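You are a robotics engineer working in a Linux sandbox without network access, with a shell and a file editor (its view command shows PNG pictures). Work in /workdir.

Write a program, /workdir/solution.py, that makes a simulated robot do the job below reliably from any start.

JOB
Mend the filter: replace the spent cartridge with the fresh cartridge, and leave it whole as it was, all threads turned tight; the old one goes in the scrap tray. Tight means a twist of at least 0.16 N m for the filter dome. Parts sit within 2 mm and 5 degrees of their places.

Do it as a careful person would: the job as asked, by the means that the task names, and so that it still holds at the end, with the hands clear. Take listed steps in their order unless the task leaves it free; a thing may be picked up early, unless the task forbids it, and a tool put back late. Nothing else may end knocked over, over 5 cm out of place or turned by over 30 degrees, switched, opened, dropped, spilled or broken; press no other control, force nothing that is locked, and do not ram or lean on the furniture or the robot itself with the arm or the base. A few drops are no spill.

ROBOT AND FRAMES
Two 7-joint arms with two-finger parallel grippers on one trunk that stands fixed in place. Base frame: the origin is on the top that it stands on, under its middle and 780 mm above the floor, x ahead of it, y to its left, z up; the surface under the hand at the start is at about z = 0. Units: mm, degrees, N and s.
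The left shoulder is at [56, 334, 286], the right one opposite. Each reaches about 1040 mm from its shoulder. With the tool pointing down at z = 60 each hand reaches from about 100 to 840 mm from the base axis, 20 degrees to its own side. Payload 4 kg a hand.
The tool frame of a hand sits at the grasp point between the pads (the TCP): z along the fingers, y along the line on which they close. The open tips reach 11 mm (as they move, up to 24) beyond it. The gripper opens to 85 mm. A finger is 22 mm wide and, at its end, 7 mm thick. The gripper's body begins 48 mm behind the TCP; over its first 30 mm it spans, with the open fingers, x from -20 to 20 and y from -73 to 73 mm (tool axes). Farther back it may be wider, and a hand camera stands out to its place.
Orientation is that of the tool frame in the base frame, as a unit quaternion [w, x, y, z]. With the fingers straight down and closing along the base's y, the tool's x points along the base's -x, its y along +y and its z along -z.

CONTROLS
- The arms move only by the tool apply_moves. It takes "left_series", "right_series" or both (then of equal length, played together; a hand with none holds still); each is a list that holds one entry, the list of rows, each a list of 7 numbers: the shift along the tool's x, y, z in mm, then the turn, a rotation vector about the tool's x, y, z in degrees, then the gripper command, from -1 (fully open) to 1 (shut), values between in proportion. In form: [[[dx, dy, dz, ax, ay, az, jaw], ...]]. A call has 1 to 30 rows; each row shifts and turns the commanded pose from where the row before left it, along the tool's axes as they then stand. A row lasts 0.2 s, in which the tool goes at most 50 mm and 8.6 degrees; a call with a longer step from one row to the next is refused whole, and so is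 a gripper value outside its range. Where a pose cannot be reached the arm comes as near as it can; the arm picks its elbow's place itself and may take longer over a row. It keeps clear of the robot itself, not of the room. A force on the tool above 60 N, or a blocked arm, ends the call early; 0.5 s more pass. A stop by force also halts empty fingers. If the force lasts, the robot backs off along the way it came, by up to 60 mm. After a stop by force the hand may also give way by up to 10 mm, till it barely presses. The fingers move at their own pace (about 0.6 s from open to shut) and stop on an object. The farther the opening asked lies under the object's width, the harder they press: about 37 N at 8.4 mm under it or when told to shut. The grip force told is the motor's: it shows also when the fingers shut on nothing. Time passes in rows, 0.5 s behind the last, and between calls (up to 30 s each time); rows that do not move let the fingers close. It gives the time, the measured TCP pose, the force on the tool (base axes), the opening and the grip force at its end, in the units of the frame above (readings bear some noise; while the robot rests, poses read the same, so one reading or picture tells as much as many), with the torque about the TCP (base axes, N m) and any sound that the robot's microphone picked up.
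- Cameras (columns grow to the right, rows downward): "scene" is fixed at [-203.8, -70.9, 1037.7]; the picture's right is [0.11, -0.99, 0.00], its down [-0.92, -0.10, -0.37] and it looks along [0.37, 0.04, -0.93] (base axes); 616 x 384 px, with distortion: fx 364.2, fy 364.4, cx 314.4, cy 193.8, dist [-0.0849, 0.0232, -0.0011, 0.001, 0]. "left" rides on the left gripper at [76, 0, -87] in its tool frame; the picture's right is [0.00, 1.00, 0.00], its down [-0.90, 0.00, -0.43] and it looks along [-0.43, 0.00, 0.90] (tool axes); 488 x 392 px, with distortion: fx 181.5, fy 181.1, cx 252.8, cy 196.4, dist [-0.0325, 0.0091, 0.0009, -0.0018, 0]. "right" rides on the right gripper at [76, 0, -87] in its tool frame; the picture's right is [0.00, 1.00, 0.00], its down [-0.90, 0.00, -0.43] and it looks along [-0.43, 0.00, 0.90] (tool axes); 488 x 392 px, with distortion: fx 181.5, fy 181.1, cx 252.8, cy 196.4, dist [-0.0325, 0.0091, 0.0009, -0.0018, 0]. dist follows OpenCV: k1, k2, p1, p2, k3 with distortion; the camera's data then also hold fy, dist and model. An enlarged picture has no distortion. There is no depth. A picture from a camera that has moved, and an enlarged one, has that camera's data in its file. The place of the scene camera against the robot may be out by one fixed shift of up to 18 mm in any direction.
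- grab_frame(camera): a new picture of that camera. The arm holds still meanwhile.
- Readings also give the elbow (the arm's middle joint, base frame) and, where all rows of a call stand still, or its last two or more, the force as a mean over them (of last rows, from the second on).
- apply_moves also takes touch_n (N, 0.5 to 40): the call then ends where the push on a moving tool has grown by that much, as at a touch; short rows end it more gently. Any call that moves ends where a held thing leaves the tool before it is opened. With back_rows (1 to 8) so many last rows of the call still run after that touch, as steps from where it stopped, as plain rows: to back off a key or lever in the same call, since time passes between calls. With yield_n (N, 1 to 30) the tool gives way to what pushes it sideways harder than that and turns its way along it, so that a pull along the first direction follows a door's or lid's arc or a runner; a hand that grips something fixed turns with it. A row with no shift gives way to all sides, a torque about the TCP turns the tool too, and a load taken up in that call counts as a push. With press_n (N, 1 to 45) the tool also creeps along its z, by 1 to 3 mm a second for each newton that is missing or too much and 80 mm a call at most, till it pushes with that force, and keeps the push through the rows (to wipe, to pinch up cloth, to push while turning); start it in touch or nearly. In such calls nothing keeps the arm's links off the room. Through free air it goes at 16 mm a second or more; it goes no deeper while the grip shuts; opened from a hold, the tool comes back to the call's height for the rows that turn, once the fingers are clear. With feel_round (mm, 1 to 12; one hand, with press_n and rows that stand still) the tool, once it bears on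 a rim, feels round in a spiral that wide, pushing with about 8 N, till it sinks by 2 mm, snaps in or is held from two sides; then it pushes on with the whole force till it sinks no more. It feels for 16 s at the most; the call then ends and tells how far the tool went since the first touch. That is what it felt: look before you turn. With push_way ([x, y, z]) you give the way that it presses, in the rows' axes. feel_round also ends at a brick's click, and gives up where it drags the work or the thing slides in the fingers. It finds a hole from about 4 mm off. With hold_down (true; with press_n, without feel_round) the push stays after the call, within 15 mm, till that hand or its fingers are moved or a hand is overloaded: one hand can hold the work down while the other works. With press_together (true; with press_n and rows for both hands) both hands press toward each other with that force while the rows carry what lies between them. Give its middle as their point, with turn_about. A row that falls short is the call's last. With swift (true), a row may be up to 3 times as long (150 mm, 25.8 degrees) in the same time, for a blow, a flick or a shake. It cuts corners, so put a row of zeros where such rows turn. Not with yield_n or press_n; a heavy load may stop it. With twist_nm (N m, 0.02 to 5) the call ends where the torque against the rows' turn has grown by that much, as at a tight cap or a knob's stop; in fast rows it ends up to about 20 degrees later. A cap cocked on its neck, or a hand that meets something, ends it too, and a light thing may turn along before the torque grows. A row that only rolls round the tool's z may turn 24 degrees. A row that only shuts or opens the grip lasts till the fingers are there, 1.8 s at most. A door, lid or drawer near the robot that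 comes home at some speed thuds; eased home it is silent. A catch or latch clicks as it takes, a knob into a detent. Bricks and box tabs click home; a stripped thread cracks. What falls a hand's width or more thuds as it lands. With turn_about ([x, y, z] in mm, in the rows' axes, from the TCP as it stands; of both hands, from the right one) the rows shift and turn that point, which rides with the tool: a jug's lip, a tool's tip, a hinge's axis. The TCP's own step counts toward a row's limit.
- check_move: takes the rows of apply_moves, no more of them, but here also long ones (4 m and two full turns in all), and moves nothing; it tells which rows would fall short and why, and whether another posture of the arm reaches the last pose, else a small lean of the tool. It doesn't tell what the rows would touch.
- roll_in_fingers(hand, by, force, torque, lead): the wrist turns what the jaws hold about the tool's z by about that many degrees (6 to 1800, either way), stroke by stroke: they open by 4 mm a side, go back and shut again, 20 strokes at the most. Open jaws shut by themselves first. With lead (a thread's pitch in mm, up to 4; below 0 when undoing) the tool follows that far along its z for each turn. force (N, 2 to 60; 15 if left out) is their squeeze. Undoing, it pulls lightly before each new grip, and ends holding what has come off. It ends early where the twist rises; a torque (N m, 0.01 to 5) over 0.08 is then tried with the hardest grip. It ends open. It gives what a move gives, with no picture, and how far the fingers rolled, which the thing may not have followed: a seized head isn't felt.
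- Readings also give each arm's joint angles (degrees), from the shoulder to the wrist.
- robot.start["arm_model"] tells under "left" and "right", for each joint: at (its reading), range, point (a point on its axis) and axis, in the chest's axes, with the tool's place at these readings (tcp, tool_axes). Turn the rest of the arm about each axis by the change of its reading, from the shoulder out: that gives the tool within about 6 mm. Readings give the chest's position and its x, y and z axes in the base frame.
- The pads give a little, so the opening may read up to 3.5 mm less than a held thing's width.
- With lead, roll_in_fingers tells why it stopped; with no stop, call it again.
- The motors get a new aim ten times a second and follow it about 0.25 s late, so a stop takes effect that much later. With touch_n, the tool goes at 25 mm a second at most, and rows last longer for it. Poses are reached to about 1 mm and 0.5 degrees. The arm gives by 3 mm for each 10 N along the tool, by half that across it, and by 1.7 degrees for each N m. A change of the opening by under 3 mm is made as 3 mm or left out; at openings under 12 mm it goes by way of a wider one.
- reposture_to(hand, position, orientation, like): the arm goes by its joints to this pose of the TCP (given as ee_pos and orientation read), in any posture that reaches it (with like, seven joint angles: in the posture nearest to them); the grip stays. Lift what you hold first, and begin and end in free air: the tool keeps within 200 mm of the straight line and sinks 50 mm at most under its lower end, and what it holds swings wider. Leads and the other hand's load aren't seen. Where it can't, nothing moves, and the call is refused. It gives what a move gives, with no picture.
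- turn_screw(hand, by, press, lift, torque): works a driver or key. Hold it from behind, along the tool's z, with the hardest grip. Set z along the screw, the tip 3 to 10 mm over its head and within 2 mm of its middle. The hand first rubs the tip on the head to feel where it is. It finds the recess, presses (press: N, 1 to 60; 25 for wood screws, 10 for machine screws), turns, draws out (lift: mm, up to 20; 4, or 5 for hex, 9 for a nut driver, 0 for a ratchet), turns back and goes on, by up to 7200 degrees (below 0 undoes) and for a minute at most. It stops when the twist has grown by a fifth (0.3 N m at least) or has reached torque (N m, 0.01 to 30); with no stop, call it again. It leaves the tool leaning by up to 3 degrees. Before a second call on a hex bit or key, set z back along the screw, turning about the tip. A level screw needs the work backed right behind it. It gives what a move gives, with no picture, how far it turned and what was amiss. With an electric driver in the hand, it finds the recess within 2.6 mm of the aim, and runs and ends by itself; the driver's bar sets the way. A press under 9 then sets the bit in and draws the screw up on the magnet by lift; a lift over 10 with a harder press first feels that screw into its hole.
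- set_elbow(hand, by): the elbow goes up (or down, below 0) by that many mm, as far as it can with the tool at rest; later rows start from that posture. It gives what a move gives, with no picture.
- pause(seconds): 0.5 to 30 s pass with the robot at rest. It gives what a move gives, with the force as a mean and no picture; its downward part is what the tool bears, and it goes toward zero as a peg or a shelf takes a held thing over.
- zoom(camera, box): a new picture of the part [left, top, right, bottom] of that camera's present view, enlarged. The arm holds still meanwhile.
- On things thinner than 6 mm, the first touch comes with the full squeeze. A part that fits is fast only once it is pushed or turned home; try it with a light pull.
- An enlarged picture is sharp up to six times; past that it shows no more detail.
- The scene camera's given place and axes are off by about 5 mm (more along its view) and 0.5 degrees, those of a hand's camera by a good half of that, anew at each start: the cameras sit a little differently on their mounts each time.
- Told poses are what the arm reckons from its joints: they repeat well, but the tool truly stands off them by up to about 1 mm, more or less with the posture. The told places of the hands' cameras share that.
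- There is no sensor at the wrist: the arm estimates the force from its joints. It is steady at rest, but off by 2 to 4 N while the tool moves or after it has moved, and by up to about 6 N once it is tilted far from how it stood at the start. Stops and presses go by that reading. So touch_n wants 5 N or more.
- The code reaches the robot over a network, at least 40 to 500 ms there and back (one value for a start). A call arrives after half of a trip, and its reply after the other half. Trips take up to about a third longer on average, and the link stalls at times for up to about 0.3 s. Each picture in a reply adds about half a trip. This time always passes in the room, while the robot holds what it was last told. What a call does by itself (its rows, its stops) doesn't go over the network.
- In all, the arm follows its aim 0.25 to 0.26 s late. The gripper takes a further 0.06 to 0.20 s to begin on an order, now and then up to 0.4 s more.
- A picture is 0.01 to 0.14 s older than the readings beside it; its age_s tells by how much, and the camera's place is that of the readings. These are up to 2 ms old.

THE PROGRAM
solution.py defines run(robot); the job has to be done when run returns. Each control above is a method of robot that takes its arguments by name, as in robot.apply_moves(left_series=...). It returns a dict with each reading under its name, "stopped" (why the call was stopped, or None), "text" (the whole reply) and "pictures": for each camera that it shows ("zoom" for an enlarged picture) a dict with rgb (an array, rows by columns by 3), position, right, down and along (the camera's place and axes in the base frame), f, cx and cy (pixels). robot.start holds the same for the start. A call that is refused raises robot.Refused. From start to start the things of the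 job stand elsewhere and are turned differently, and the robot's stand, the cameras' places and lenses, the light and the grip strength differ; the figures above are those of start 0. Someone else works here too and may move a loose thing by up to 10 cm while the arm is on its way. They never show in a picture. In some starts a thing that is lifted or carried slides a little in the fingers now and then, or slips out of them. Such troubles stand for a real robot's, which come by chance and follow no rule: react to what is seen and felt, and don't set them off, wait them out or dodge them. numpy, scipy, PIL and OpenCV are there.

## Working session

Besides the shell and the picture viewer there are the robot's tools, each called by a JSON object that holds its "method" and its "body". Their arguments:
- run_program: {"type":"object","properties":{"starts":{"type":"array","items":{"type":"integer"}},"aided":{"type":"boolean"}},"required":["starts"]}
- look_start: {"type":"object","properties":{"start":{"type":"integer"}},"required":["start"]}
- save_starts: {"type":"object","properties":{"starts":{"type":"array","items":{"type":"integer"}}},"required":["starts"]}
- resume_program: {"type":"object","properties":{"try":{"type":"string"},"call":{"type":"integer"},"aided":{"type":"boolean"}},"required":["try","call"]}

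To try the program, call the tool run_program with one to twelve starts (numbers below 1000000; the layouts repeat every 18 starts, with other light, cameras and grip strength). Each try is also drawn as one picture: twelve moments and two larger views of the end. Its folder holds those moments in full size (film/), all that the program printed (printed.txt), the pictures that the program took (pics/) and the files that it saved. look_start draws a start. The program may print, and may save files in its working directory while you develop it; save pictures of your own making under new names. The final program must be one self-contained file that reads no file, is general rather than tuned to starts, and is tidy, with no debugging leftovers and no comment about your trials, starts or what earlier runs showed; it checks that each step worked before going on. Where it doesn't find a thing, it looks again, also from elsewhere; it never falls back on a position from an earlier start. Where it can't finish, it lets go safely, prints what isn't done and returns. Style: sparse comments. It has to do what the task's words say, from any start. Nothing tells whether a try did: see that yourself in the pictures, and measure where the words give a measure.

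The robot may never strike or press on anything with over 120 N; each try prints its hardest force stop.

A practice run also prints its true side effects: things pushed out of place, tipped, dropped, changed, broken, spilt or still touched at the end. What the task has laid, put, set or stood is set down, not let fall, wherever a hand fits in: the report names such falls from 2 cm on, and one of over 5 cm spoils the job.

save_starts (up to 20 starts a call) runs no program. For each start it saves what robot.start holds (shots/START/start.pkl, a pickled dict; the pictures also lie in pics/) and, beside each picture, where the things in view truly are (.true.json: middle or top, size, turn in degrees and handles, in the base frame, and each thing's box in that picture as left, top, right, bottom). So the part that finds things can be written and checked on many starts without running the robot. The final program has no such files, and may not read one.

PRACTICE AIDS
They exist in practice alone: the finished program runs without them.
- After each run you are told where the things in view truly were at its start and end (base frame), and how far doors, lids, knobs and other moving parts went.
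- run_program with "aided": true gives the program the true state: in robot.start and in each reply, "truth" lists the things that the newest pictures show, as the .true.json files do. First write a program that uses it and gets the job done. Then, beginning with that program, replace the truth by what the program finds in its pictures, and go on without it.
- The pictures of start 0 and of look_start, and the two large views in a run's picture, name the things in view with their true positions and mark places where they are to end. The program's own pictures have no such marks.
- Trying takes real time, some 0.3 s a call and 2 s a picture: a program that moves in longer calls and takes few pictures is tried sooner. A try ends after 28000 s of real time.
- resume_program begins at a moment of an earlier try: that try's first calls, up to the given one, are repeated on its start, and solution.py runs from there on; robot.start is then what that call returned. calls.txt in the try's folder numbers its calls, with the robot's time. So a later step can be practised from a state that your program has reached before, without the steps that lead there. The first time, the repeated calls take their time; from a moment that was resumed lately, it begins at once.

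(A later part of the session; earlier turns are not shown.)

```bash
cd /workdir && sed -n 1,480p solution.py
```

```text
"""Replace the spent cartridge of a screw-dome filter, using the hand cameras and touch.

A pose is [x, y, z, roll, pitch, heading] of the TCP: the heading is the side on which the
camera rides, and a positive pitch leans the hand over toward that side.
"""
from contextlib import suppress
from itertools import islice, product

import cv2
import numpy as np
from scipy.optimize import least_squares
from scipy.spatial.transform import Rotation

UP = np.array([0., 0., 1.])
TRUNK = -70, 120  # the robot's own body stands between these x


class Trouble(Exception):
    pass


class OutOfReach(Trouble):
    pass


def turn(vector):
    return Rotation.from_rotvec(vector, degrees=True).as_matrix()


def unit(v):
    return v / np.maximum(np.linalg.norm(v, axis=-1, keepdims=True), 1e-9)


def level(degrees):
    a = np.radians(degrees)
    return np.stack([np.cos(a), np.sin(a), 0 * a], -1)


def bearing(v):
    return np.degrees(np.arctan2(v[1], v[0]))


def wrap(degrees):
    return (degrees + 180) % 360 - 180


def tilt(axis):
    return np.degrees(np.arccos(np.clip(axis[2], -1, 1)))


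def leaning(angle, bearings):
    """Axes at one tilt, toward each of the bearings."""
    a = np.radians(angle)
    return [np.cos(a) * UP + np.sin(a) * level(b) for b in (bearings if angle % 180 else [0.])]


def apart(a, b):
    return float(np.hypot(a[0] - b[0], a[1] - b[1]))


def lattice(centre, half, step):
    ticks = np.arange(-(half // step), half // step + 1) * step
    x, y = np.meshgrid(ticks, ticks, indexing='ij')
    return np.stack([x, y, 0 * x], -1) + centre


# ---- pictures ----

class View:
    """A hand camera's picture. mount is the lens's offset from the TCP and a small turn, in its axes."""

    def __init__(self, picture, tcp, mount, balance=1.):
        self.picture, self.tcp, self.mount = picture, tcp, mount
        self.rgb = np.minimum(np.asarray(picture['rgb']) * balance, 255).astype(np.float32)
        self.told = np.array([picture[k] for k in ('right', 'down', 'along')], float).T
        self.eye = tcp + self.told @ mount[:3]
        tone = cv2.GaussianBlur(np.log(self.rgb + 40), (0, 0), .7 if 'dist' in picture else 1.)
        gx, gy = cv2.Sobel(tone, -1, 1, 0, scale=1 / 8), cv2.Sobel(tone, -1, 0, 1, scale=1 / 8)
        self.slope = np.dstack([gx.mean(2), gy.mean(2)])
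        self.tensor = np.dstack([(gx * gx - gy * gy).mean(2), 2 * (gx * gy).mean(2)])
        self.energy = (gx * gx + gy * gy).mean(2)
        self.grain = self.tensor / (self.energy + 4 * np.median(self.energy) + 3e-4)[..., None]
        self.hsv = cv2.cvtColor(cv2.GaussianBlur(self.rgb / 255, (0, 0), .8), cv2.COLOR_RGB2HSV)
        self.novel = np.ones(self.energy.shape, bool)

    def project(self, points, mount=None):
        p, mount = self.picture, self.mount if mount is None else mount
        q = ((points - self.tcp) @ self.told - mount[:3]) @ turn(mount[3:])
        depth = np.maximum(q[..., 2], 1.)
        x, y = np.clip(q[..., 0] / depth, -3, 3), np.clip(q[..., 1] / depth, -3, 3)
        if 'dist' in p:
            k1, k2, p1, p2, k3 = p['dist']
            r2 = x * x + y * y
            s = 1 + r2 * (k1 + r2 * (k2 + r2 * k3))
            x, y = x * s + 2 * p1 * x * y + p2 * (r2 + 2 * x * x), y * s + p1 * (r2 + 2 * y * y) + 2 * p2 * x * y
        return np.stack([p['cx'] + p['f'] * x, p['cy'] + p.get('fy', p['f']) * y], -1)

    def scale(self, point):
        """Pixels to the millimetre at a point."""
        return self.picture['f'] / max((point - self.eye) @ self.told[:, 2], 1.)

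    def shows(self, pixels):
        return np.all((pixels > 1) & (pixels < np.array(self.rgb.shape[1::-1]) - 2), -1)

    def read(self, image, pixels):
        flat = pixels.reshape(-1, 2).astype(np.float32)
        table = np.resize(flat, (len(flat) // 1024 + 1, 1024, 2))
        values = cv2.remap(np.asarray(image, np.float32), table, None, cv2.INTER_LINEAR)
        return values.reshape(-1, *image.shape[2:])[:len(flat)].reshape(pixels.shape[:-1] + image.shape[2:])

    def normals(self, points, tangents):
        pixels = self.project(points)
        along = unit(self.project(points + tangents * .5) - pixels)
        return pixels, along[..., ::-1] * (1, -1)

    def agreement(self, field, points, tangents, shifts=np.zeros((1, 3))):
        """For each shift of an outline, how well the picture's edges run along it (0 to 1)."""
        n = self.normals(points + shifts.mean(0), tangents)[1]
        return (self.read(field, self.project(points + shifts[:, None])) * doubled(n)).sum(-1).mean(-1)

    def softened(self, slack):
        return cv2.GaussianBlur(self.grain, (0, 0), slack)

    def edges(self, points, tangents, reach, rising=False):
        """The strongest edge across each outline point: pixel, normal and weight."""
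        pixels, n = self.normals(points, tangents)
        offsets = np.linspace(-1, 1, 25) * max(reach * self.scale(points.mean(0)), 1.5)
        probes = pixels[:, None] + n[:, None] * offsets[:, None]
        if rising:
            strength = (self.read(self.slope, probes) * n[:, None]).sum(-1)
        else:
            strength = np.sqrt(np.maximum((self.read(self.tensor, probes) * doubled(n)[:, None]).sum(-1), 0))
        rows = np.arange(len(points))
        best = np.argmax(strength * np.exp(-.7 * (offsets / offsets[-1]) ** 2), 1).clip(1, 23)
        a, b, c = (strength[rows, best + k] for k in (-1, 0, 1))
        between = np.clip((c - a) / np.maximum(4 * b - 2 * a - 2 * c, 1e-9), -2, 2)
        peak = offsets[best] + (offsets[1] - offsets[0]) * between
        found = pixels + n * peak[:, None]
        weight = (self.read(self.grain, found) * doubled(n)).sum(-1).clip(0, 1)
        return found, n, weight * self.shows(found) * (b > 0)


def doubled(n):
    return np.stack([n[..., 0] ** 2 - n[..., 1] ** 2, 2 * n[..., 0] * n[..., 1]], -1)


def white_balance(picture):
    """Gains that take the colour cast out of a hand camera, judged by the grey gripper at the foot of its view."""
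    rows, columns, _ = np.shape(picture['rgb'])
    grey = np.asarray(picture['rgb'])[int(.89 * rows):, int(.44 * columns):int(.6 * columns)].mean((0, 1)) + 1
    return np.clip(grey.mean() / grey, .75, 1.33) ** .8


def hued(view, low, high, saturation, value):
    hue = wrap(view.hsv[..., 0])
    return (hue > low) & (hue < high) & (view.hsv[..., 1] > saturation) & (view.hsv[..., 2] > value)


def brass(view):
    return hued(view, 24, 60, .33, .2)


def red(view):
    return hued(view, -16, 20, .42, .15)


def brown(view):
    return hued(view, 8, 48, .2, .1)


def white(view):
    return (view.hsv[..., 1] < .27) & (view.hsv[..., 2] > .36)


def glass(view):
    """Glass has no colour to go by; in a view of the counter it is sought where something new has come."""
    return view.novel


# ---- the things of the job ----

def solve(residuals, start):
    return least_squares(residuals, start, loss='soft_l1', max_nfev=40).x


def misfit(view, points, edges, reach, mount=None):
    """How far outline points lie from their edges, weighted so that an outline counts as a few readings."""
    found, normals, weight = edges
    off = ((view.project(points, mount) - found) * normals).sum(-1) / view.scale(points.mean(0))
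    soft = .12 + .25 * reach
    return weight * off / np.hypot(1, off / soft) / (.15 * np.sqrt(len(points) / 8))


def ring(centre, axis, radius):
    u = unit(np.cross(axis, [.48, .64, .6]))
    a = np.linspace(0, 2 * np.pi, int(10 + 1.6 * radius), endpoint=False)[:, None]
    out = np.cos(a) * u + np.sin(a) * np.cross(axis, u)
    return centre + radius * out, np.cross(axis, out)


class Part:
    """A round part. Its profile and rims are (height, radius); foot and axis say where it is.

    It is gripped at the height hold, where it is width wide, with the TCP reach behind that place.
    tilts maps each angle at which it can lie to the one to let it go at, on its way back upright.
    match holds the scores that show it in a picture, standing and lying. A bore tells the top from the closed bottom.
    """

    def __init__(self, name, profile, rims, colour, hold, reach, width, tilts, match, bore=0.):
        self.name, self.rims, self.colour, self.tilts, self.match = name, rims, colour, tilts, match
        self.heights, self.radii = np.array(profile, float).T
        self.height, self.radius = self.heights[-1], self.radii.max()
        self.hold, self.reach, self.width, self.bore = hold, reach, width, bore
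        self.foot, self.axis, self.known, self.tumbled = None, UP, False, False
        self.missed_at, self.laid_at, self.fumbled = [], [], []

    @property
    def middle(self):
        return self.foot + self.axis * self.height / 2

    @property
    def floor(self):
        return self.foot[2] - self.lift(self.axis)

    def place(self, foot, axis=UP):
        self.foot, self.axis, self.known = foot, axis, True
        self.tumbled |= tilt(axis) > 45

    def lose(self):
        self.missed_at.append(self.middle)
        self.known = False

    def extent(self, axis, way):
        """How far the part reaches from its foot along a way."""
        return np.max(self.heights * (axis @ way) + self.radii * np.linalg.norm(np.cross(axis, way)))

    def lift(self, axis):
        return self.extent(axis, -UP)

    def rest_tilt(self, axis):
        return min((0, *self.tilts), key=lambda angle: abs(angle - tilt(axis)))

    def margin(self, score, axis):
        return score - self.match[self.rest_tilt(axis) > 60]

    def right_way(self, view, foot, axis):
        """The same place, turned end for end if the end in view says so."""
        top = foot + self.height * axis
        for end, out in ((foot, -axis), (top, axis)):
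            if unit(view.eye - end) @ out > .5:
                rings = (view.project(ring(end, axis, self.bore * s)[0]) for s in (.7, 1.5))
                inner, outer = (view.read(view.hsv, pixels)[:, 2].mean() for pixels in rings)
                if (abs(inner / outer - 1) > .08) != (end is top):
                    return top, -axis
        return foot, axis

    def hides(self, points, eye, foot, axis, margin=-.5):
        rays = points + unit(eye - points) * np.arange(1., self.height + 2 * self.radius)[:, None, None] - foot
        h = rays @ axis
        r = np.linalg.norm(rays - h[..., None] * axis, axis=-1)
        inside = (np.abs(h - self.height / 2) < self.height / 2 + margin)
        return (inside & (r < np.interp(h, self.heights, self.radii) + margin)).any(0)

    def outline(self, eye, foot, axis, above=-np.inf):
        """Points and tangents of the rims and flanks that are seen from eye."""
        rise = (eye - foot) @ axis
        distance = np.linalg.norm(eye - foot - rise * axis)
        u = unit(eye - foot - rise * axis + 1e-6 * np.cross(axis, [.6, .8, 0]))
        v = np.cross(axis, u)
        points, tangents = map(list, np.hstack([ring(foot + h * axis, axis, r) for h, r in self.rims]))
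        for h0, r0, h1, r1 in zip(self.heights, self.radii, self.heights[1:], self.radii[1:]):
            cos = (r0 - (r0 - r1) / (h1 - h0) * (rise - h0)) / max(distance, 1e-6)
            for side in (-1, 1) if abs(cos) < .95 and h1 - h0 > 4 else ():
                out = cos * u + side * np.sqrt(1 - cos ** 2) * v
                a, b = foot + h0 * axis + r0 * out, foot + h1 * axis + r1 * out
                for s in np.linspace(0, 1, int((h1 - h0) / 5) + 2)[1:-1]:
                    points.append(a + s * (b - a))
                    tangents.append(unit(b - a))
        points, tangents = np.array(points), np.array(tangents)
        seen = ~self.hides(points, eye, foot, axis) & (points[:, 2] > above)
        return points[seen], tangents[seen]

    def tint(self, view, coloured, points, foot, axis):
        """How well the inside of an outline has the part's colour (0 to 1)."""
        inner = .7 * points + .3 * (foot + axis * self.height / 2)
        return min(1., 1.5 * view.read(coloured, view.project(inner)).mean())

    def guesses(self, view, centre, half, step, axes, floors):
        """Resting places around centre where the picture suits the part, best first."""
        found, tile = [], min(half, 24)
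        field = view.softened(max(.45 * step * view.scale(centre), .6))
        coloured = self.colour(view).astype(np.float32)
        mask = cv2.blur(coloured, (int(self.radius * view.scale(centre)) + 1,) * 2)
        for corner in lattice(centre, half + tile - 1, 2 * tile).reshape(-1, 3):
            cells = lattice(corner, tile, step).reshape(-1, 3)
            pixels = view.project(cells)
            cells = cells[view.shows(pixels) & (cells[:, 0] > TRUNK[0]) & (view.read(mask, pixels) > .25)]
            for floor, axis in product(floors(corner), axes) if len(cells) else ():
                z = floor + self.lift(axis) + axis[2] * self.height / 2
                middles = view.eye + (cells - view.eye) * (z - view.eye[2]) / (centre[2] - view.eye[2])
                feet = middles - axis * self.height / 2
                points, tangents = self.outline(view.eye, feet.mean(0), axis)
                scores = view.agreement(field, points, tangents, feet - feet.mean(0))
                k = np.argmax(scores)
                tint = self.tint(view, coloured, points + feet[k] - feet.mean(0), feet[k], axis)
                found.append((scores[k] * tint, feet[k], axis))
        return sorted(found, key=lambda guess: -guess[0])

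    def refine(self, view, foot, axis, slack, above=-np.inf, reaches=(2.5, 1.5, .8)):
        """Fit the outline; slack is how far it may move sideways and up (mm) and lean (degrees)."""
        spread = np.array([slack[0], slack[0], slack[1], slack[2], slack[2], 4], float)
        pivot, x = foot + axis * self.hold, np.zeros(6)
        for reach in reaches:
            R = turn(x[3:])
            now = pivot + x[:3] - R @ axis * self.hold, R @ axis
            points, tangents = self.outline(view.eye, *now, above)
            edges = view.edges(points, tangents, reach)
            local = (points - pivot - x[:3]) @ R
            x = solve(lambda y: np.r_[misfit(view, pivot + y[:3] + local @ turn(y[3:]).T, edges, reach), y / spread], x)
        axis = turn(x[3:]) @ axis
        foot = pivot + x[:3] - axis * self.hold
        points, tangents = self.outline(view.eye, foot, axis, above)
        score = view.agreement(view.softened(.7), points, tangents)[0]
        return score * self.tint(view, self.colour(view), points, foot, axis), foot, axis


def make_parts():
    tube, lips = [(0, 16), (62, 16)], [(0, 15.8), (62, 15.88), (62, 7.6)]
    return (
        Part('dome', [(0, 27), (18, 27), (18.1, 25), (86, 25), (97.5, 7.8), (118, 7.8)],
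             [(0, 27), (18, 27), (86, 24.8), (97.5, 7.5), (118, 7.7), (118, 5.1)],
             glass, 74, 9, 49, {92: 0}, (.42, .3)),
        Part('brass screen', [(0, 6), (7, 6), (7.1, 17.8), (9, 17.8), (9.1, 6.3), (24, 6.3)],
             [(0, 6), (8, 17.95), (9.1, 6.3), (24, 6.3)], brass, 14, 20, 13, {30: 8, 127: 50}, (.6, .39)),
        Part('spent cartridge', tube, lips, brown, 47, 9, 31, {90: 0, 180: 90}, (.52, .45), 7.6),
        Part('fresh cartridge', tube, lips, white, 47, 9, 31, {90: 0, 180: 90}, (.52, .45), 7.6))


class Base:
    """The filter's plate, with the socket and the threaded neck at its middle."""
    PLATE, SEAL, NECK, PITCH = 18., 20., 38., 3.
    SEATS = 22., 77., 26.  # where the cartridge, the screen and the loose dome have their feet

    def __init__(self, dome):
        self.dome, self.centre, self.yaw, self.known = dome, None, 0., False

    def at(self, z):
        return self.centre + UP * z

    @staticmethod
    def outline(centre, yaw):
        points, tangents = [], []
        for k, (out, half) in enumerate([(64.5, 24), (27.5, 60)] * 2):
            s = np.arange(-half, half + 1, 3.)[:, None]
            points += list(centre + 16.6 * UP + out * level(yaw + 90. * k) + s * level(yaw + 90. * k + 90))
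            tangents += [level(yaw + 90. * k + 90)] * len(s)
        return np.array(points), np.array(tangents)

    def open_outline(self, view, centre, yaw):
        points, tangents = self.outline(centre, yaw)
        seen = view.shows(view.project(points)) & ~self.dome.hides(points, view.eye, centre + 17 * UP, UP, 2.5)
        return points[seen], tangents[seen], seen

    def guesses(self, view, centre, half, step):
        """Places and turns around centre where the picture suits the plate, best first."""
        found, tile = [], min(half, 24)
        field, reds = view.softened(max(.45 * step * view.scale(centre), .6)), red(view)
        marks = cv2.dilate((brass(view) | reds).astype(np.uint8), np.ones((int(25 * view.scale(centre)) + 1,) * 2))
        for corner in lattice(centre, half + tile - 1, 2 * tile).reshape(-1, 3):
            cells = lattice(corner, tile, step).reshape(-1, 3)
            if half > tile:
                cells = cells[sum(view.read(marks, view.project(cells + UP * z)) for z in self.SEATS[:2]) > .5]
            for yaw in self.yaw + np.arange(-90, 90, 1.4 * step) if len(cells) else ():
                points, tangents, seen = self.open_outline(view, cells.mean(0), yaw)
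                if seen.mean() > .25:
                    scores = view.agreement(field, points, tangents, cells - cells.mean(0))
                    best = cells[np.argmax(scores)]
                    inner = .8 * (points - cells.mean(0)) + best + 3.5 * UP
                    found.append((scores.max() * (1 - view.read(reds, view.project(inner)).mean()), best, yaw))
        return sorted(found, key=lambda guess: -guess[0])

    def fit(self, views, near, half, told_mount=None):
        """Fit the plate in some views, and keep a good fit. Given the told mount, the true one is fitted too."""
        self.known = False
        seeds = [guess[1:] for view in views for guess in self.guesses(view, near, half, 1.5)[:1]]
        if len(seeds) < len(views):
            return False
        x = np.r_[seeds[0][0][:2], seeds[0][1], views[0].mount]
        free = 3 if told_mount is None else 9
        for reach in (4, 2.5, 1.5, .8):
            seen = []
            for view, seed in zip(views, seeds):
                points, tangents, kept = self.open_outline(view, *seed)
                seen.append((view, kept, view.edges(points, tangents, reach, rising=True)))

            def residuals(y):
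                y = np.r_[y, x[free:]]
                points = self.outline(np.r_[y[:2], 0], y[2])[0]
                prior = (y[3:] - told_mount) / [4, 4, 6, .35, .35, .35] if free > 3 else []
                misfits = [misfit(v, points[kept], edges, reach, y[3:]) for v, kept, edges in seen]
                return np.concatenate(misfits + [prior])

            x = np.r_[solve(residuals, x[:free]), x[free:]]
            seeds = [(np.r_[x[:2], 0], x[2])] * len(views)
            for view in views:
                view.mount = x[3:]
        self.score = min(v.agreement(v.softened(.7), *self.open_outline(v, *seeds[0])[:2])[0] for v in views)
        if self.score > .55:
            (self.centre, self.yaw), self.known = seeds[0], True
        return self.known


class Tray:
    FLOOR, RIM = 4., 28.

    def __init__(self):
        self.centre, self.yaw, self.half, self.known = np.zeros(3), 0., np.zeros(2), False

    def find(self, view, base):
        cells = lattice(np.r_[view.tcp[:2], self.RIM / 2], 450, 2)
        mask = view.read(red(view), view.project(cells)) > .5
        mask &= np.linalg.norm(cells - base.at(self.RIM / 2), axis=-1) > 36
        count, labels = cv2.connectedComponents(cv2.dilate(mask.astype(np.uint8), np.ones((7, 7))))
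        for label in sorted(range(1, count), key=lambda k: -np.sum(labels == k))[:3]:
            blob = cells[mask & (labels == label)][:, :2].astype(np.float32)
            centre, size, yaw = cv2.minAreaRect(blob)
            if 80 < min(size) < 120 and 110 < max(size) < 160 and 4 * len(blob) > .4 * size[0] * size[1]:
                self.centre, self.yaw, self.half, self.known = np.r_[centre, 0], yaw, np.array(size) / 2 - 6, True
                return True
        return False

    def holds(self, point, margin):
        local = (point - self.centre) @ turn([0, 0, self.yaw])
        return self.known and bool(np.all(np.abs(local[:2]) < self.half - margin))

    def rim(self):
        square = [(s, t) for s, t in product(np.linspace(-1, 1, 9), repeat=2) if max(abs(s), abs(t)) == 1]
        return self.centre[:2] + (square * self.half) @ turn([0, 0, self.yaw])[:2, :2].T


class Counter:
    """What has been seen bare: lately, and ever, since glare moves between views.

    Ground is the part of it that joins the robot's foot, which a flat dark thing's top does not.
    """
    STEP, BULKY = 3, 52  # a cell, and half the width of a bulky thing

    def __init__(self):
        self.cells = lattice(np.array([250., 0, 0]), 600, self.STEP)
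        self.ever = self.ground = np.zeros(self.cells.shape[:2], bool)
        self.near = self.cells[..., 0] < TRUNK[1]
        self.measure(self.ever)

    def add(self, view, lowest):
        pixels = view.project(self.cells)
        seen = view.shows(pixels) & (pixels[..., 1] < lowest)
        seen &= np.linalg.norm(self.cells - view.eye, axis=-1) < 1.5 * view.eye[2]
        below = np.linalg.norm(self.cells[..., :2] - view.tcp[:2], axis=-1) < 200
        sample = seen & (self.ever if self.ever.any() else below)
        if sample.sum() < 500:
            return
        _, saturation, value = np.moveaxis(view.read(view.hsv, pixels), -1, 0)
        energy = view.read(view.energy, pixels)
        busy = value > 1.75 * np.percentile(value[sample], 25)
        busy |= (saturation > .4) & (value > .2)
        busy |= energy > 5 * np.median(energy[sample]) + 1e-3
        bare = seen & (cv2.dilate(busy.astype(np.uint8), np.ones((3, 3))) == 0)
        marks = np.zeros(view.novel.shape, np.uint8)
        marks[tuple(pixels[seen & self.ever & ~bare][:, ::-1].astype(int).T)] = 1
        view.novel = cv2.dilate(marks, np.ones((3, 3))) > 0
        labels = cv2.connectedComponents(cv2.erode(bare.astype(np.uint8), np.ones((7, 7))), connectivity=4)[1]
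        joined = np.isin(labels, labels[self.near]) & (labels > 0)
        self.ground = self.ground | (cv2.dilate(joined.astype(np.uint8), np.ones((7, 7))) > 0)
        self.ever = self.ever | bare
        self.measure(bare)

    def measure(self, lately):
        def depth(mask):
            return cv2.distanceTransform(mask.astype(np.uint8), cv2.DIST_L2, 5).clip(max=1000) * self.STEP
        cores = depth(~self.ever & ~self.near) > self.BULKY
```

```bash
cd /workdir && sed -n 480,960p solution.py
```

```text
        cores = depth(~self.ever & ~self.near) > self.BULKY
        self.maps = dict(ever=depth(self.ever), ground=depth(self.ground), lately=depth(lately),
                         bulky=depth(~cores) - self.BULKY)

    def room(self, points, kind='ever'):
        """How far each point is from what isn't bare counter, or from what is bulky and so may be tall."""
        index = np.rint((points[..., :2] - self.cells[0, 0, :2]) / self.STEP).astype(int).clip(0, len(self.cells) - 1)
        return self.maps[kind][index[..., 0], index[..., 1]]


# ---- the arms ----

UPPER_ARM, FOREARM, HAND = 420, 314, 310


def axes(pose):
    return Rotation.from_euler('xyz', pose[..., 3:], degrees=True).as_matrix() * [1, -1, -1]


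def plumb(point, z, heading):
    return np.array([point[0], point[1], z, 0, 0, heading], float)


def shifted(pose, shift, heading=0.):
    return pose + np.r_[shift, 0, 0, heading]


def backed(pose, z):
    """The pose drawn back along the fingers until the TCP is at least at height z."""
    along = axes(pose)[:, 2]
    return shifted(pose, along * max(z - pose[2], 0) / min(along[2], -.6))


class Load:
    """A held part: its foot and axis in the tool's frame, and the tilt at which it is to be let go."""

    def __init__(self, part, width, foot, axis, pose):
        self.part, self.width, self.last_tilt, self.stuck_at = part, width, 0., np.inf
        self.fix(foot, axis, pose)

    def fix(self, foot, axis, pose):
        self.foot, self.axis = (foot - pose[:3]) @ axes(pose), axis @ axes(pose)
        self.slant = np.degrees(np.arctan2(self.axis[0], -self.axis[2])) if abs(self.axis[1]) < .7 else 90.

    @property
    def last_pitch(self):
        return wrap(self.last_tilt - self.slant)

    def at(self, pose):
        return pose[:3] + axes(pose) @ self.foot, axes(pose) @ self.axis

    def bottom(self, pose):
        foot, axis = self.at(pose)
        return foot[2] - self.part.lift(axis)

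    def resting(self, site, heading):
        """The pose that has the part resting with its middle over the site."""
        pose = np.array([0, 0, 0, 0, self.last_pitch, heading])
        foot, axis = self.at(pose)
        middle = foot + axis * self.part.height / 2
        return shifted(pose, site - np.r_[middle[:2], self.bottom(pose)])

    def balls(self):
        centres = self.foot + np.linspace(5, self.part.height - 5, 4)[:, None] * self.axis
        return np.array([[*point, 5] for c in centres for point in ring(c, self.axis, self.part.radius - 4)[0][::4]])


class Arm:
    """One arm. aim is the pose that it was last told."""

    def __init__(self, robot, side):
        self.robot, self.side, self.reply = robot, side, robot.start
        self.sign = 1 if side == 'left' else -1
        self.shoulder = np.array([56., 334. * self.sign, 286.])
        self.aim, self.opening, self.load = self.pose, 85., None
        self.lens = robot.start['pictures'][side]
        told = np.array([self.lens[k] for k in ('right', 'down', 'along')], float).T
        self.lens_axes = axes(self.aim).T @ told
        self.told_mount = np.r_[(self.lens['position'] - self.aim[:3]) @ told, 0, 0, 0]
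        self.mount, self.calibrated, self.balance = self.told_mount, False, white_balance(self.lens)

    def __getitem__(self, name):
        return np.array(self.reply[f'{self.side}_{name}'], float)

    @property
    def pose(self):
        tool = Rotation.from_quat(np.roll(self['orientation'], -1)).as_matrix()
        roll, pitch, heading = Rotation.from_matrix(tool * [1, -1, -1]).as_euler('xyz', degrees=True)
        near = self.facing(self['ee_pos']) - self.sign * self['joint angles'][6]
        return np.r_[self['ee_pos'], roll, pitch, near + wrap(heading - near)]

    def facing(self, point):
        return bearing(point - self.shoulder)

    def headings(self, point):
        return self.facing(point) + np.arange(-150, 151, 10.)

    def suits(self, poses):
        """A rough test of reach, by the wrist's distance and the bend that it needs."""
        along = axes(poses)[:, :, 2]
        wrist = poses[:, :3] - HAND * along - self.shoulder
        span, out = np.linalg.norm(wrist, axis=-1), unit(wrist * [1, 1, 0])
        fold = np.arccos(np.clip((span ** 2 + FOREARM ** 2 - UPPER_ARM ** 2) / (2 * FOREARM * span), -1, 1))
        drop = fold - np.arcsin(wrist[:, 2] / span)
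        bend = np.arctan2(-along[:, 2], (along * out).sum(-1)) - drop
        return (span > 255) & (span < 700) & (bend > .15) & (bend < 1.95)

    def ask(self, control, **arguments):
        try:
            return getattr(self.robot, control)(**arguments)
        except self.robot.Refused as refusal:
            raise Trouble(f'{control} was refused: {refusal}') from None

    def do(self, control, **arguments):
        self.reply, load = self.ask(control, **arguments), self.load
        if load and ('left the tool' in (self.reply['stopped'] or '') or self['finger_gap'] < load.part.width - 6):
            self.aim, self.load = self.pose, None
            load.part.foot = load.at(self.aim)[0]
            raise Trouble(f'the {load.part.name} slipped out of the fingers')
        return self.reply['stopped']

    def series(self, poses):
        """Rows in steps of 0.1, with each remainder carried on to the next."""
        rows, p, R = [], self.aim[:3], axes(self.aim)
        for pose in poses:
            shift = np.round(R.T @ (pose[:3] - p), 1)
            twist = np.round(Rotation.from_matrix(R.T @ axes(pose)).as_rotvec(degrees=True), 1)
            p, R = p + R @ shift, R @ turn(twist)
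            rows.append([float(v) for v in (*shift, *twist, 1 - self.opening / 42.5)])
        return {self.side + '_series': [rows]}

    def reaches(self, poses):
        path = []
        for a, b in zip([self.aim] + poses, poses):
            path += list(np.linspace(a, b, int(np.abs(b - a)[3:].max() // 60) + 2)[1:])
        try:
            return 'fall short' not in self.ask('check_move', **self.series(path))['text']
        except Trouble:
            return False

    def play(self, poses, **options):
        for k in range(0, len(poses), 30):
            before, after = self.aim, poses[k:k + 30][-1]
            stopped = self.do('apply_moves', **self.series(poses[k:k + 30]), **options)
            if 'out of reach' in self.reply['text']:
                self.aim = self.pose
                if np.abs(after - self.aim).max() > 3:
                    raise OutOfReach(f'the {self.side} arm fell short of its goal')
            elif stopped and 'lies on the row' in stopped:
                way = after[:3] - before[:3]
                self.aim = before + (after - before) * ((self.pose[:3] - before[:3]) @ way) / max(way @ way, 1e-9)
            else:
                self.aim = self.pose if stopped else after.copy()
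            if stopped:
                return stopped
        return None

    def line(self, goal, step, swing=8.):
        d = goal - self.aim
        n = max(np.linalg.norm(d[:3]) / step, (np.hypot(d[3], d[4]) + abs(d[5])) / swing)
        weights = np.ones(1) if n <= 1 else np.r_[.5, np.ones(int(np.ceil(n)) - 1), .5]
        return [self.aim + d * s for s in np.cumsum(weights) / weights.sum()]

    def go(self, goal, step=20.):
        """A move through free air."""
        stopped = self.play(self.line(goal, step))
        miss = self.pose - self.aim
        if stopped or np.linalg.norm(miss[:3]) > 8 or np.abs(miss[3:]).max() > 4:
            raise Trouble(stopped or f'the {self.side} arm is held back')
        self.aim = self.aim + .25 * miss

    def settle(self, goal):
        """A move that is trimmed until the reading agrees with the goal."""
        self.go(goal, 8)
        for _ in range(3):
            self.do('pause', seconds=.5)
            miss = (goal - self.pose) * [1, 1, 1, .5, .5, .5]
            if np.linalg.norm(miss[:2]) < .35 and abs(miss[2]) < .8:
                break
            self.play([self.aim + .85 * np.clip(miss, -2, 2)])
        self.aim = goal.copy()

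    def feel(self, goal, force, step):
        """Move toward the goal, and tell whether something was met."""
        return self.play(self.line(goal, step), touch_n=force) is not None

    def grip(self, opening):
        self.opening = opening
        self.play([self.aim])
        return float(self['finger_gap'])

    def swing(self, point, joints):
        self.go(shifted(self.aim, UP * max(point[2] - self.aim[2], 0)), 35)
        stopped = self.do('reposture_to', hand=self.side, position=list(point), orientation=[0, 1, 0, 0],
                          like=list(joints))
        self.aim = self.pose
        if stopped:
            raise Trouble(stopped)

    def finger_row(self, view):
        """The row of the picture below which the fingers are in the way."""
        return view.project(view.tcp + 25 * axes(self.aim)[:, 2])[1] - 5

    def look(self, point=None, radius=0.):
        """A picture of the hand's camera, enlarged around a point if one is given."""
        self.do('pause', seconds=.5)
        pose, lens = self.pose, self.lens
        if point is None:
            picture = self.ask('grab_frame', camera=self.side)['pictures'][self.side]
            return View(picture, pose[:3], self.mount, self.balance)
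        x, y, depth = (point - pose[:3]) @ axes(pose) @ self.lens_axes - self.mount[:3]
        size, scale = np.array(np.shape(lens['rgb'])[1::-1]), lens['f'] / max(depth, 1.)
        half = size * np.clip(radius * scale / size[1], 1 / 12, 1 / 2)
        middle = np.clip([lens['cx'] + scale * x, lens['cy'] + scale * y], half, size - half)
        box = [int(v) for v in (*(middle - half), *(middle + half))]
        return View(self.ask('zoom', camera=self.side, box=box)['pictures']['zoom'], pose[:3], self.mount, self.balance)


# ---- room to move ----

SEAT, TRAY, ASIDE, CLEAR = 'seat', 'tray', 'aside', 'clear'  # aside stands a part up, clear lays it as it lay
SLACK = 16  # the fingers open this much wider than what they take
DOUBT = 3000  # a plan of this cost is a last resort

# upright cylinders (x, y, radius, bottom, top): the counter and the robot's own trunk
FIXTURES = ([(0, 0, 5000, -100, 0),
             (0, 0, 50, 0, 95), (20, 0, 35, 95, 118), (54, 12, 17, 95, 118), (54, -12, 17, 95, 118),
             (60, 330, 55, 0, 600), (60, -330, 55, 0, 600), (56, 334, 75, 190, 400), (56, -334, 75, 190, 400)]
            + [(14 - .238 * z, 0, 34, z - 20, z + 20) for z in range(135, 700, 40)])


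def hand_balls(opening):
    """The hand as balls (x, y, z, radius) in the tool's frame."""
    balls = [(80, 0, -100, 28), (45, 0, -115, 28), (0, 0, -85, 38), (0, 0, -130, 42),
             (0, 0, -185, 50), (0, 0, -245, 50), (0, 0, -310, 60)]
    for side in (-1, 1):
        balls += [(0, side * (opening / 2 + 1), 14, 9), (0, side * (opening / 2 + 4), -10, 11),
                  (0, side * (opening / 2 + 12), -36, 15), (0, side * (36 + .2 * opening), -62, 22)]
    return np.array(balls, float)


def clearances(poses, balls, posts):
    """For each pose and ball, the gap to the nearest post, and the ball's place."""
    centres = poses[:, None, :3] + balls[:, :3] @ axes(poses).transpose(0, 2, 1)
    beside = np.linalg.norm(centres[..., None, :2] - posts[:, :2], axis=-1) - posts[:, 2]
    beyond = np.maximum(centres[..., 2:] - posts[:, 4], posts[:, 3] - centres[..., 2:])
    gaps = np.hypot(beside.clip(0), beyond.clip(0)) + np.maximum(beside, beyond).clip(max=0)
    return gaps.min(-1) - balls[:, 3], centres


def behind_trunk(point, eye):
    sightline = np.c_[np.linspace(point, eye, 30), np.zeros((30, 3))]
    return clearances(sightline, np.zeros((1, 4)), np.array(FIXTURES[1:], float))[0].min() < -8


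def cheapest(options):
    return sorted((option for option in options if option[0] < np.inf), key=lambda option: option[0])


class Bench:
    """What is known to stand where, and the ways for a hand among it. stack is what sits on the base."""

    def __init__(self):
        self.parts = self.dome, self.screen, self.spent, self.fresh = make_parts()
        self.base, self.tray, self.counter = Base(self.dome), Tray(), Counter()
        self.stack, self.blocked = [self.spent, self.screen, self.dome], []

    def posts(self, without=None):
        posts, base = [], self.base
        if base.centre is not None:
            discs = [*product((-52, -26, 0, 26, 52), (-14, 14), [17]), (-74, 0, 11), (74, 0, 11)]
            posts += [(*(base.centre + turn(base.yaw * UP) @ (x, y, 0))[:2], r, 0, base.PLATE) for x, y, r in discs]
            posts.append((*base.centre[:2], 22, 0, base.NECK))
        if self.tray.known:
            posts += [(*point, 4, 0, self.tray.RIM) for point in self.tray.rim()]
        for part in self.parts:
            for h in np.linspace(0, part.height, 4) if part.known and part is not without else ():
                x, y, z = part.foot + h * part.axis
                posts.append((x, y, part.radius, 0, z + part.radius * np.hypot(*part.axis[:2])))
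        return np.array(posts + FIXTURES, float)

    def gaps(self, poses, balls, part):
        """The clearances, with a leaning hand also kept off low clutter and away from anything bulky."""
        gaps, centres = clearances(poses, balls, self.posts(part))
        bottom = centres[..., 2] - balls[:, 3]
        unknown = np.minimum(np.maximum(self.counter.room(centres, 'bulky') - balls[:, 3], bottom - 200), bottom - 34)
        leans = np.hypot(poses[:, 3:4], poses[:, 4:5]) > 5
        return np.where(leans & (balls[:, 3] > 20), np.minimum(gaps, unknown), gaps), centres

    def raised(self, pose, load):
        """The pose lifted until its load is clear of all that it stands in, even if it should slide a little."""
        foot, axis = load.at(pose)
        posts = self.posts(load.part)[:-len(FIXTURES)]
        middle = foot + axis * load.part.height / 2
        under = np.linalg.norm(posts[:, :2] - middle[:2], axis=-1) < posts[:, 2] + load.part.radius
        return shifted(pose, UP * max(posts[under, 4].max(initial=self.base.PLATE) + 30 - load.bottom(pose), 0))

    def routes(self, arm, start, goal, load):
        """Ways up, over and down that clear everything: the lowest first, and last one high over the filter."""
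        balls = np.vstack([hand_balls(load.width), load.balls()]) if load else hand_balls(85)
        part = load and load.part
        at_ends = self.gaps(np.array([start, goal]), balls, part)[0].min(0) - 2
        sinking = np.where(np.arange(len(balls)) < len(hand_balls(0)), 0, 10)

        def clear(poses, margin=12):
            path = np.vstack([np.linspace(a, b, 20) for a, b in zip(poses, poses[1:])])
            need = np.minimum(at_ends, margin + sinking)
            return arm.suits(path[5:-5]).all() and (self.gaps(path, balls, part)[0] > need).all()

        def way_out(end):
            top = plumb(self.base.centre + [30, 0, 0], 260, end[5])
            for margin, rise, ahead, inward, lean in product((12, 5), (0, 40, 80), (0, 40, 80, -20), (.3, .5), (1, 0)):
                middle = (end + [ahead, (top[1] - end[1]) * inward, rise, 0, 0, 0]) * [1, 1, 1, lean, lean, 1]
                if clear([end, middle, top], margin):
                    return [middle, top]
            return None

        ways = product(range(0, 220, 20), (0, 50, 100, 170), (False, True), (.5, 0, 1))
        for rise, detour, sloped, turned in sorted(ways, key=lambda way: way[0] + .6 * way[1]):
            a, b = (np.r_[end[:2], rise + (end[2] if sloped else max(start[2], goal[2])), end[3:]]
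                    for end in (start, goal))
            middle = a + (b - a) * np.repeat([.5, turned], 3) + [detour, 0, 0, 0, 0, 0]
            if clear([a, middle, b]):
                yield [a, middle, b, goal] if detour or turned != .5 else [a, b, goal]
        if self.base.known and (out := way_out(start)) and (back := way_out(goal)) and clear([out[1], back[1]]):
            yield out + back[::-1] + [goal]

    def costs(self, arm, poses, opening, part):
        """How awkward each pose is: crowded, over clutter, leaning, facing the trunk or near the wrist's end."""
        balls = hand_balls(opening)
        gaps, centres = self.gaps(poses, balls, part)
        low = (1 - (centres[..., 2] - balls[:, 3]) / 260).clip(0)
        overhang = (balls[:, 3] + 10 - self.counter.room(centres)).clip(0)
        clutter = (.1 + .4 * (balls[:, 3] > 25) * low ** 2) * low * overhang
        cost = ((20 - gaps).clip(0) ** 2 / 4 + clutter).sum(-1)
        cost += (poses[:, 3:5] ** 2).sum(-1) / 40 - 3 * (level(poses[:, 5]) * unit(poses[:, :3] * [1, 1, 0])).sum(-1)
        cost += 2 * ((poses[:, 5] - arm.facing(poses[:, :3].mean(0))) / 150) ** 4
        return np.where((gaps.min(-1) > -3) & arm.suits(poses), cost, np.inf)

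    def stroke(self, arm):
        """The headings between which this arm can turn the dome, or None."""
        headings = arm.headings(self.base.centre)
        z = self.base.SEAL + self.dome.hold + self.dome.reach
        costs = self.costs(arm, np.array([plumb(self.base.centre, z, h) for h in headings]), 60, self.dome)
        for n in (18, 9):
            cost, k = min((costs[k:k + n].sum() + costs[k + n] / 100, k) for k in range(len(costs) - n))
            if cost < np.inf:
                return headings[k], headings[k + n]
        return None

    def holds(self, arm, part, goal):
        """The grips that suit the part as it rests: (cost, place along it, reach, width, roll, pitch, heading)."""
        angle, facing = part.rest_tilt(part.axis), arm.facing(part.foot)
        hold, reach, width = part.hold, part.reach, part.width
        if part is self.screen and angle and goal != SEAT:  # to be righted, it is taken by its rim
            hold, reach, width = 8, 9, 2 * part.radius
        lengthwise = facing + wrap(bearing(part.axis) - facing + np.array([0, 180]))
        for heading, pitch in product(lengthwise if angle % 180 else arm.headings(part.foot), range(-60, 61, 15)):
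            yield 0, hold, reach, width, 0, pitch, heading
        if angle % 180 == 0 or goal not in (TRAY, CLEAR):
            return
        for askew in range(30, 360, 30):  # it may shift in these grips
            across = level(bearing(part.axis) + askew + 90)
            span = 2 * max(part.extent(part.axis, v) - part.height / 2 * part.axis @ v for v in (across, -across))
            if askew != 180 and span + SLACK < 87:
                heading = facing + wrap(bearing(part.axis) + askew - facing)
                yield 150 * (askew % 90 > 0), part.height / 2, reach, span, 0, 0, heading
        if part is self.dome:  # it is stout enough for fingertips that stay above a low thing beside it
            for heading, place, roll in product(lengthwise, (9, 32, 53, 74), (0, -22, 22)):
                yield 100, place, 15, 2 * np.interp(place, part.heights, part.radii), roll, 0, heading

    def grasps(self, arm, part, goal):
        """Ways to take hold of the part: (cost, pose, load)."""
        angle, options = part.rest_tilt(part.axis), []
        slant = 16 if part is self.screen and (goal == SEAT or not angle) else 180 if angle else 31
        for cost, hold, reach, width, *attitude in self.holds(arm, part, goal):
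            pose = np.r_[part.foot + hold * part.axis, attitude]
            front, _, along = axes(pose).T
            pose = backed(shifted(pose, -reach * along), part.floor + 2 - 24 * along[2] + 11 * abs(front[2]))
            load = Load(part, width, part.foot, part.axis, pose)
            if goal == ASIDE:
                load.last_tilt = np.sign(load.slant) * part.tilts.get(angle, 0)
            elif goal != SEAT:
                load.last_tilt = load.slant + pose[4]
            if abs(load.last_pitch) < 65 and abs(load.slant) <= slant:
                cost += self.costs(arm, pose[None], width + SLACK, part)[0] + self.doubt(part, pose, width + SLACK)
                options.append((cost, pose, load))
        return cheapest(options)

    def doubt(self, part, grasp, opening):
        """The cost of a grasp that is like one that failed, or has a fingertip low over something else."""
        cost = DOUBT * sum(1 + (np.abs(grasp - old)[3:5].max() < 20) for old in part.fumbled
                           if apart(grasp, old) < 15 and abs(wrap(2 * (grasp[5] - old[5]))) < 50)
        if part.floor < 2 and part.rest_tilt(part.axis):
            tips = grasp[:3] + np.array([[0, side * (opening / 2 + 2), 14] for side in (-1, 1)]) @ axes(grasp).T
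            cost += DOUBT * np.sum((tips[:, 2] < 25) * (1 - self.counter.room(tips, 'ground') / 10).clip(0) ** 2)
        return cost

    def sites(self, load, goal):
        """Where the load can be set down: (cost, point)."""
        part = load.part
        if goal == SEAT:
            return [(0, self.base.at(self.base.SEATS[len(self.stack)]))]
        if goal == TRAY:
            cells = lattice(self.tray.centre + UP * self.tray.FLOOR, 22, 11).reshape(-1, 3)
            return [(apart(cell, self.tray.centre) / 5, cell) for cell in cells if self.tray.holds(cell, 30)]
        centre, room = self.base.centre, part.radius + (18 if abs(load.last_tilt) > 8 else 8)
        cells = lattice(centre, 200, 10).reshape(-1, 3)
        distance = np.linalg.norm(cells - centre, axis=-1)
        free = (distance > part.radius + 55) & (cells[:, 0] > 50) & (self.counter.room(cells, 'ground') > room)
        cost = distance + 40 * (self.counter.room(cells, 'lately') < room)
        for place in self.blocked + part.laid_at * (goal == CLEAR):
            free &= np.linalg.norm(cells - place, axis=-1) > 35
        for other in self.parts:
            if other.known and other is not part and other not in self.stack:
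                gap = np.linalg.norm((cells - other.middle)[:, :2], axis=-1) - part.radius - other.radius
                free &= gap > 40 + other.height / 2 * np.hypot(*other.axis[:2])
                cost += (80 - gap).clip(0)
        return cheapest(zip(cost[free] / 2, cells[free]))[:25]

    def retaking(self, arm, load, poses):
        """The cost of taking a part again, with a hand that leans over its top, once it is laid down at each pose."""
        feet, tops = np.array([load.at(pose) for pose in poses]).transpose(1, 0, 2)
        places, facing, costs = (feet + load.part.hold * tops)[:, :2], arm.facing(poses[0, :3]), []
        for pitch, back in ((30, 0), (-45, 180)):
            headings = facing + wrap(bearing(tops.T) + back - facing)
            grasps = np.c_[places, poses[:, 2:4], np.full(len(poses), pitch), headings]
            hovers = np.array([backed(grasp, grasp[2] + 60) for grasp in grasps])
            cost = self.costs(arm, grasps, 2 * load.part.radius + SLACK, load.part)
            costs.append(np.where(arm.suits(hovers), cost, np.inf))
        return np.minimum(*costs)

    def placings(self, arm, load, goal):
        """Ways to set the load down: (cost, site, pose)."""
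        options = []
        for cost, site in self.sites(load, goal):
            poses = np.array([load.resting(site, heading) for heading in arm.headings(site)])
            cost += self.costs(arm, poses, load.width + SLACK, load.part)
            if abs(load.last_tilt) > 8:
                gaps, centres = clearances(poses, load.balls(), self.posts(load.part)[:-len(FIXTURES)])
                cost += (8 - gaps.min(-1)).clip(0) ** 2
                if goal != TRAY:
                    cost += self.retaking(arm, load, poses) + 5 * (12 - self.counter.room(centres).min(-1)).clip(0)
            options += zip(cost, [site] * len(poses), poses)
        return cheapest(options)

    def plans(self, arm, part, goal):
        """Ways to bring the part to its goal: (cost, grasp, load, pose at the goal)."""
        plans, placings = [], {}
        for cost, grasp, load in self.grasps(arm, part, goal):
            kind = round(load.last_pitch), round(load.last_tilt), load.width, round(load.foot[0] / 20)
            if kind not in placings:
                placings[kind] = self.placings(arm, load, goal)
            plans += [(cost + more, grasp, load, rest) for more, _, rest in placings[kind][:1]]
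        return cheapest(plans)

    def hover(self, grasp, part):
        """Where the hand waits before a grasp, with the part in its view."""
        return backed(grasp, part.foot[2] + part.extent(part.axis, UP) + 55)

    def in_tray(self, part):
        return part.known and self.tray.holds(part.middle, 10) and part.floor < self.tray.RIM / 2


# ---- the job ----

LOOKOUTS = [(130, 0, 300, 0), (130, -110, 270, 50), (130, 110, 270, -50), (170, -60, 250, -70), (170, 60, 250, 70),
            (320, 0, 320, 0), (320, -220, 320, 0), (320, 220, 320, 0)]


class Job(Bench):
    def __init__(self, robot):
        super().__init__()
        self.arms, self.arm = (Arm(robot, 'right'), Arm(robot, 'left')), None
        self.threaded, self.tight, self.checked = True, False, False
        self.home = self.closed_top = self.pivot = self.grip_height = None

    # getting about

    def try_travel(self, goal, *onward):
        """Go to the goal if there is a way there, and from there through the onward poses."""
```

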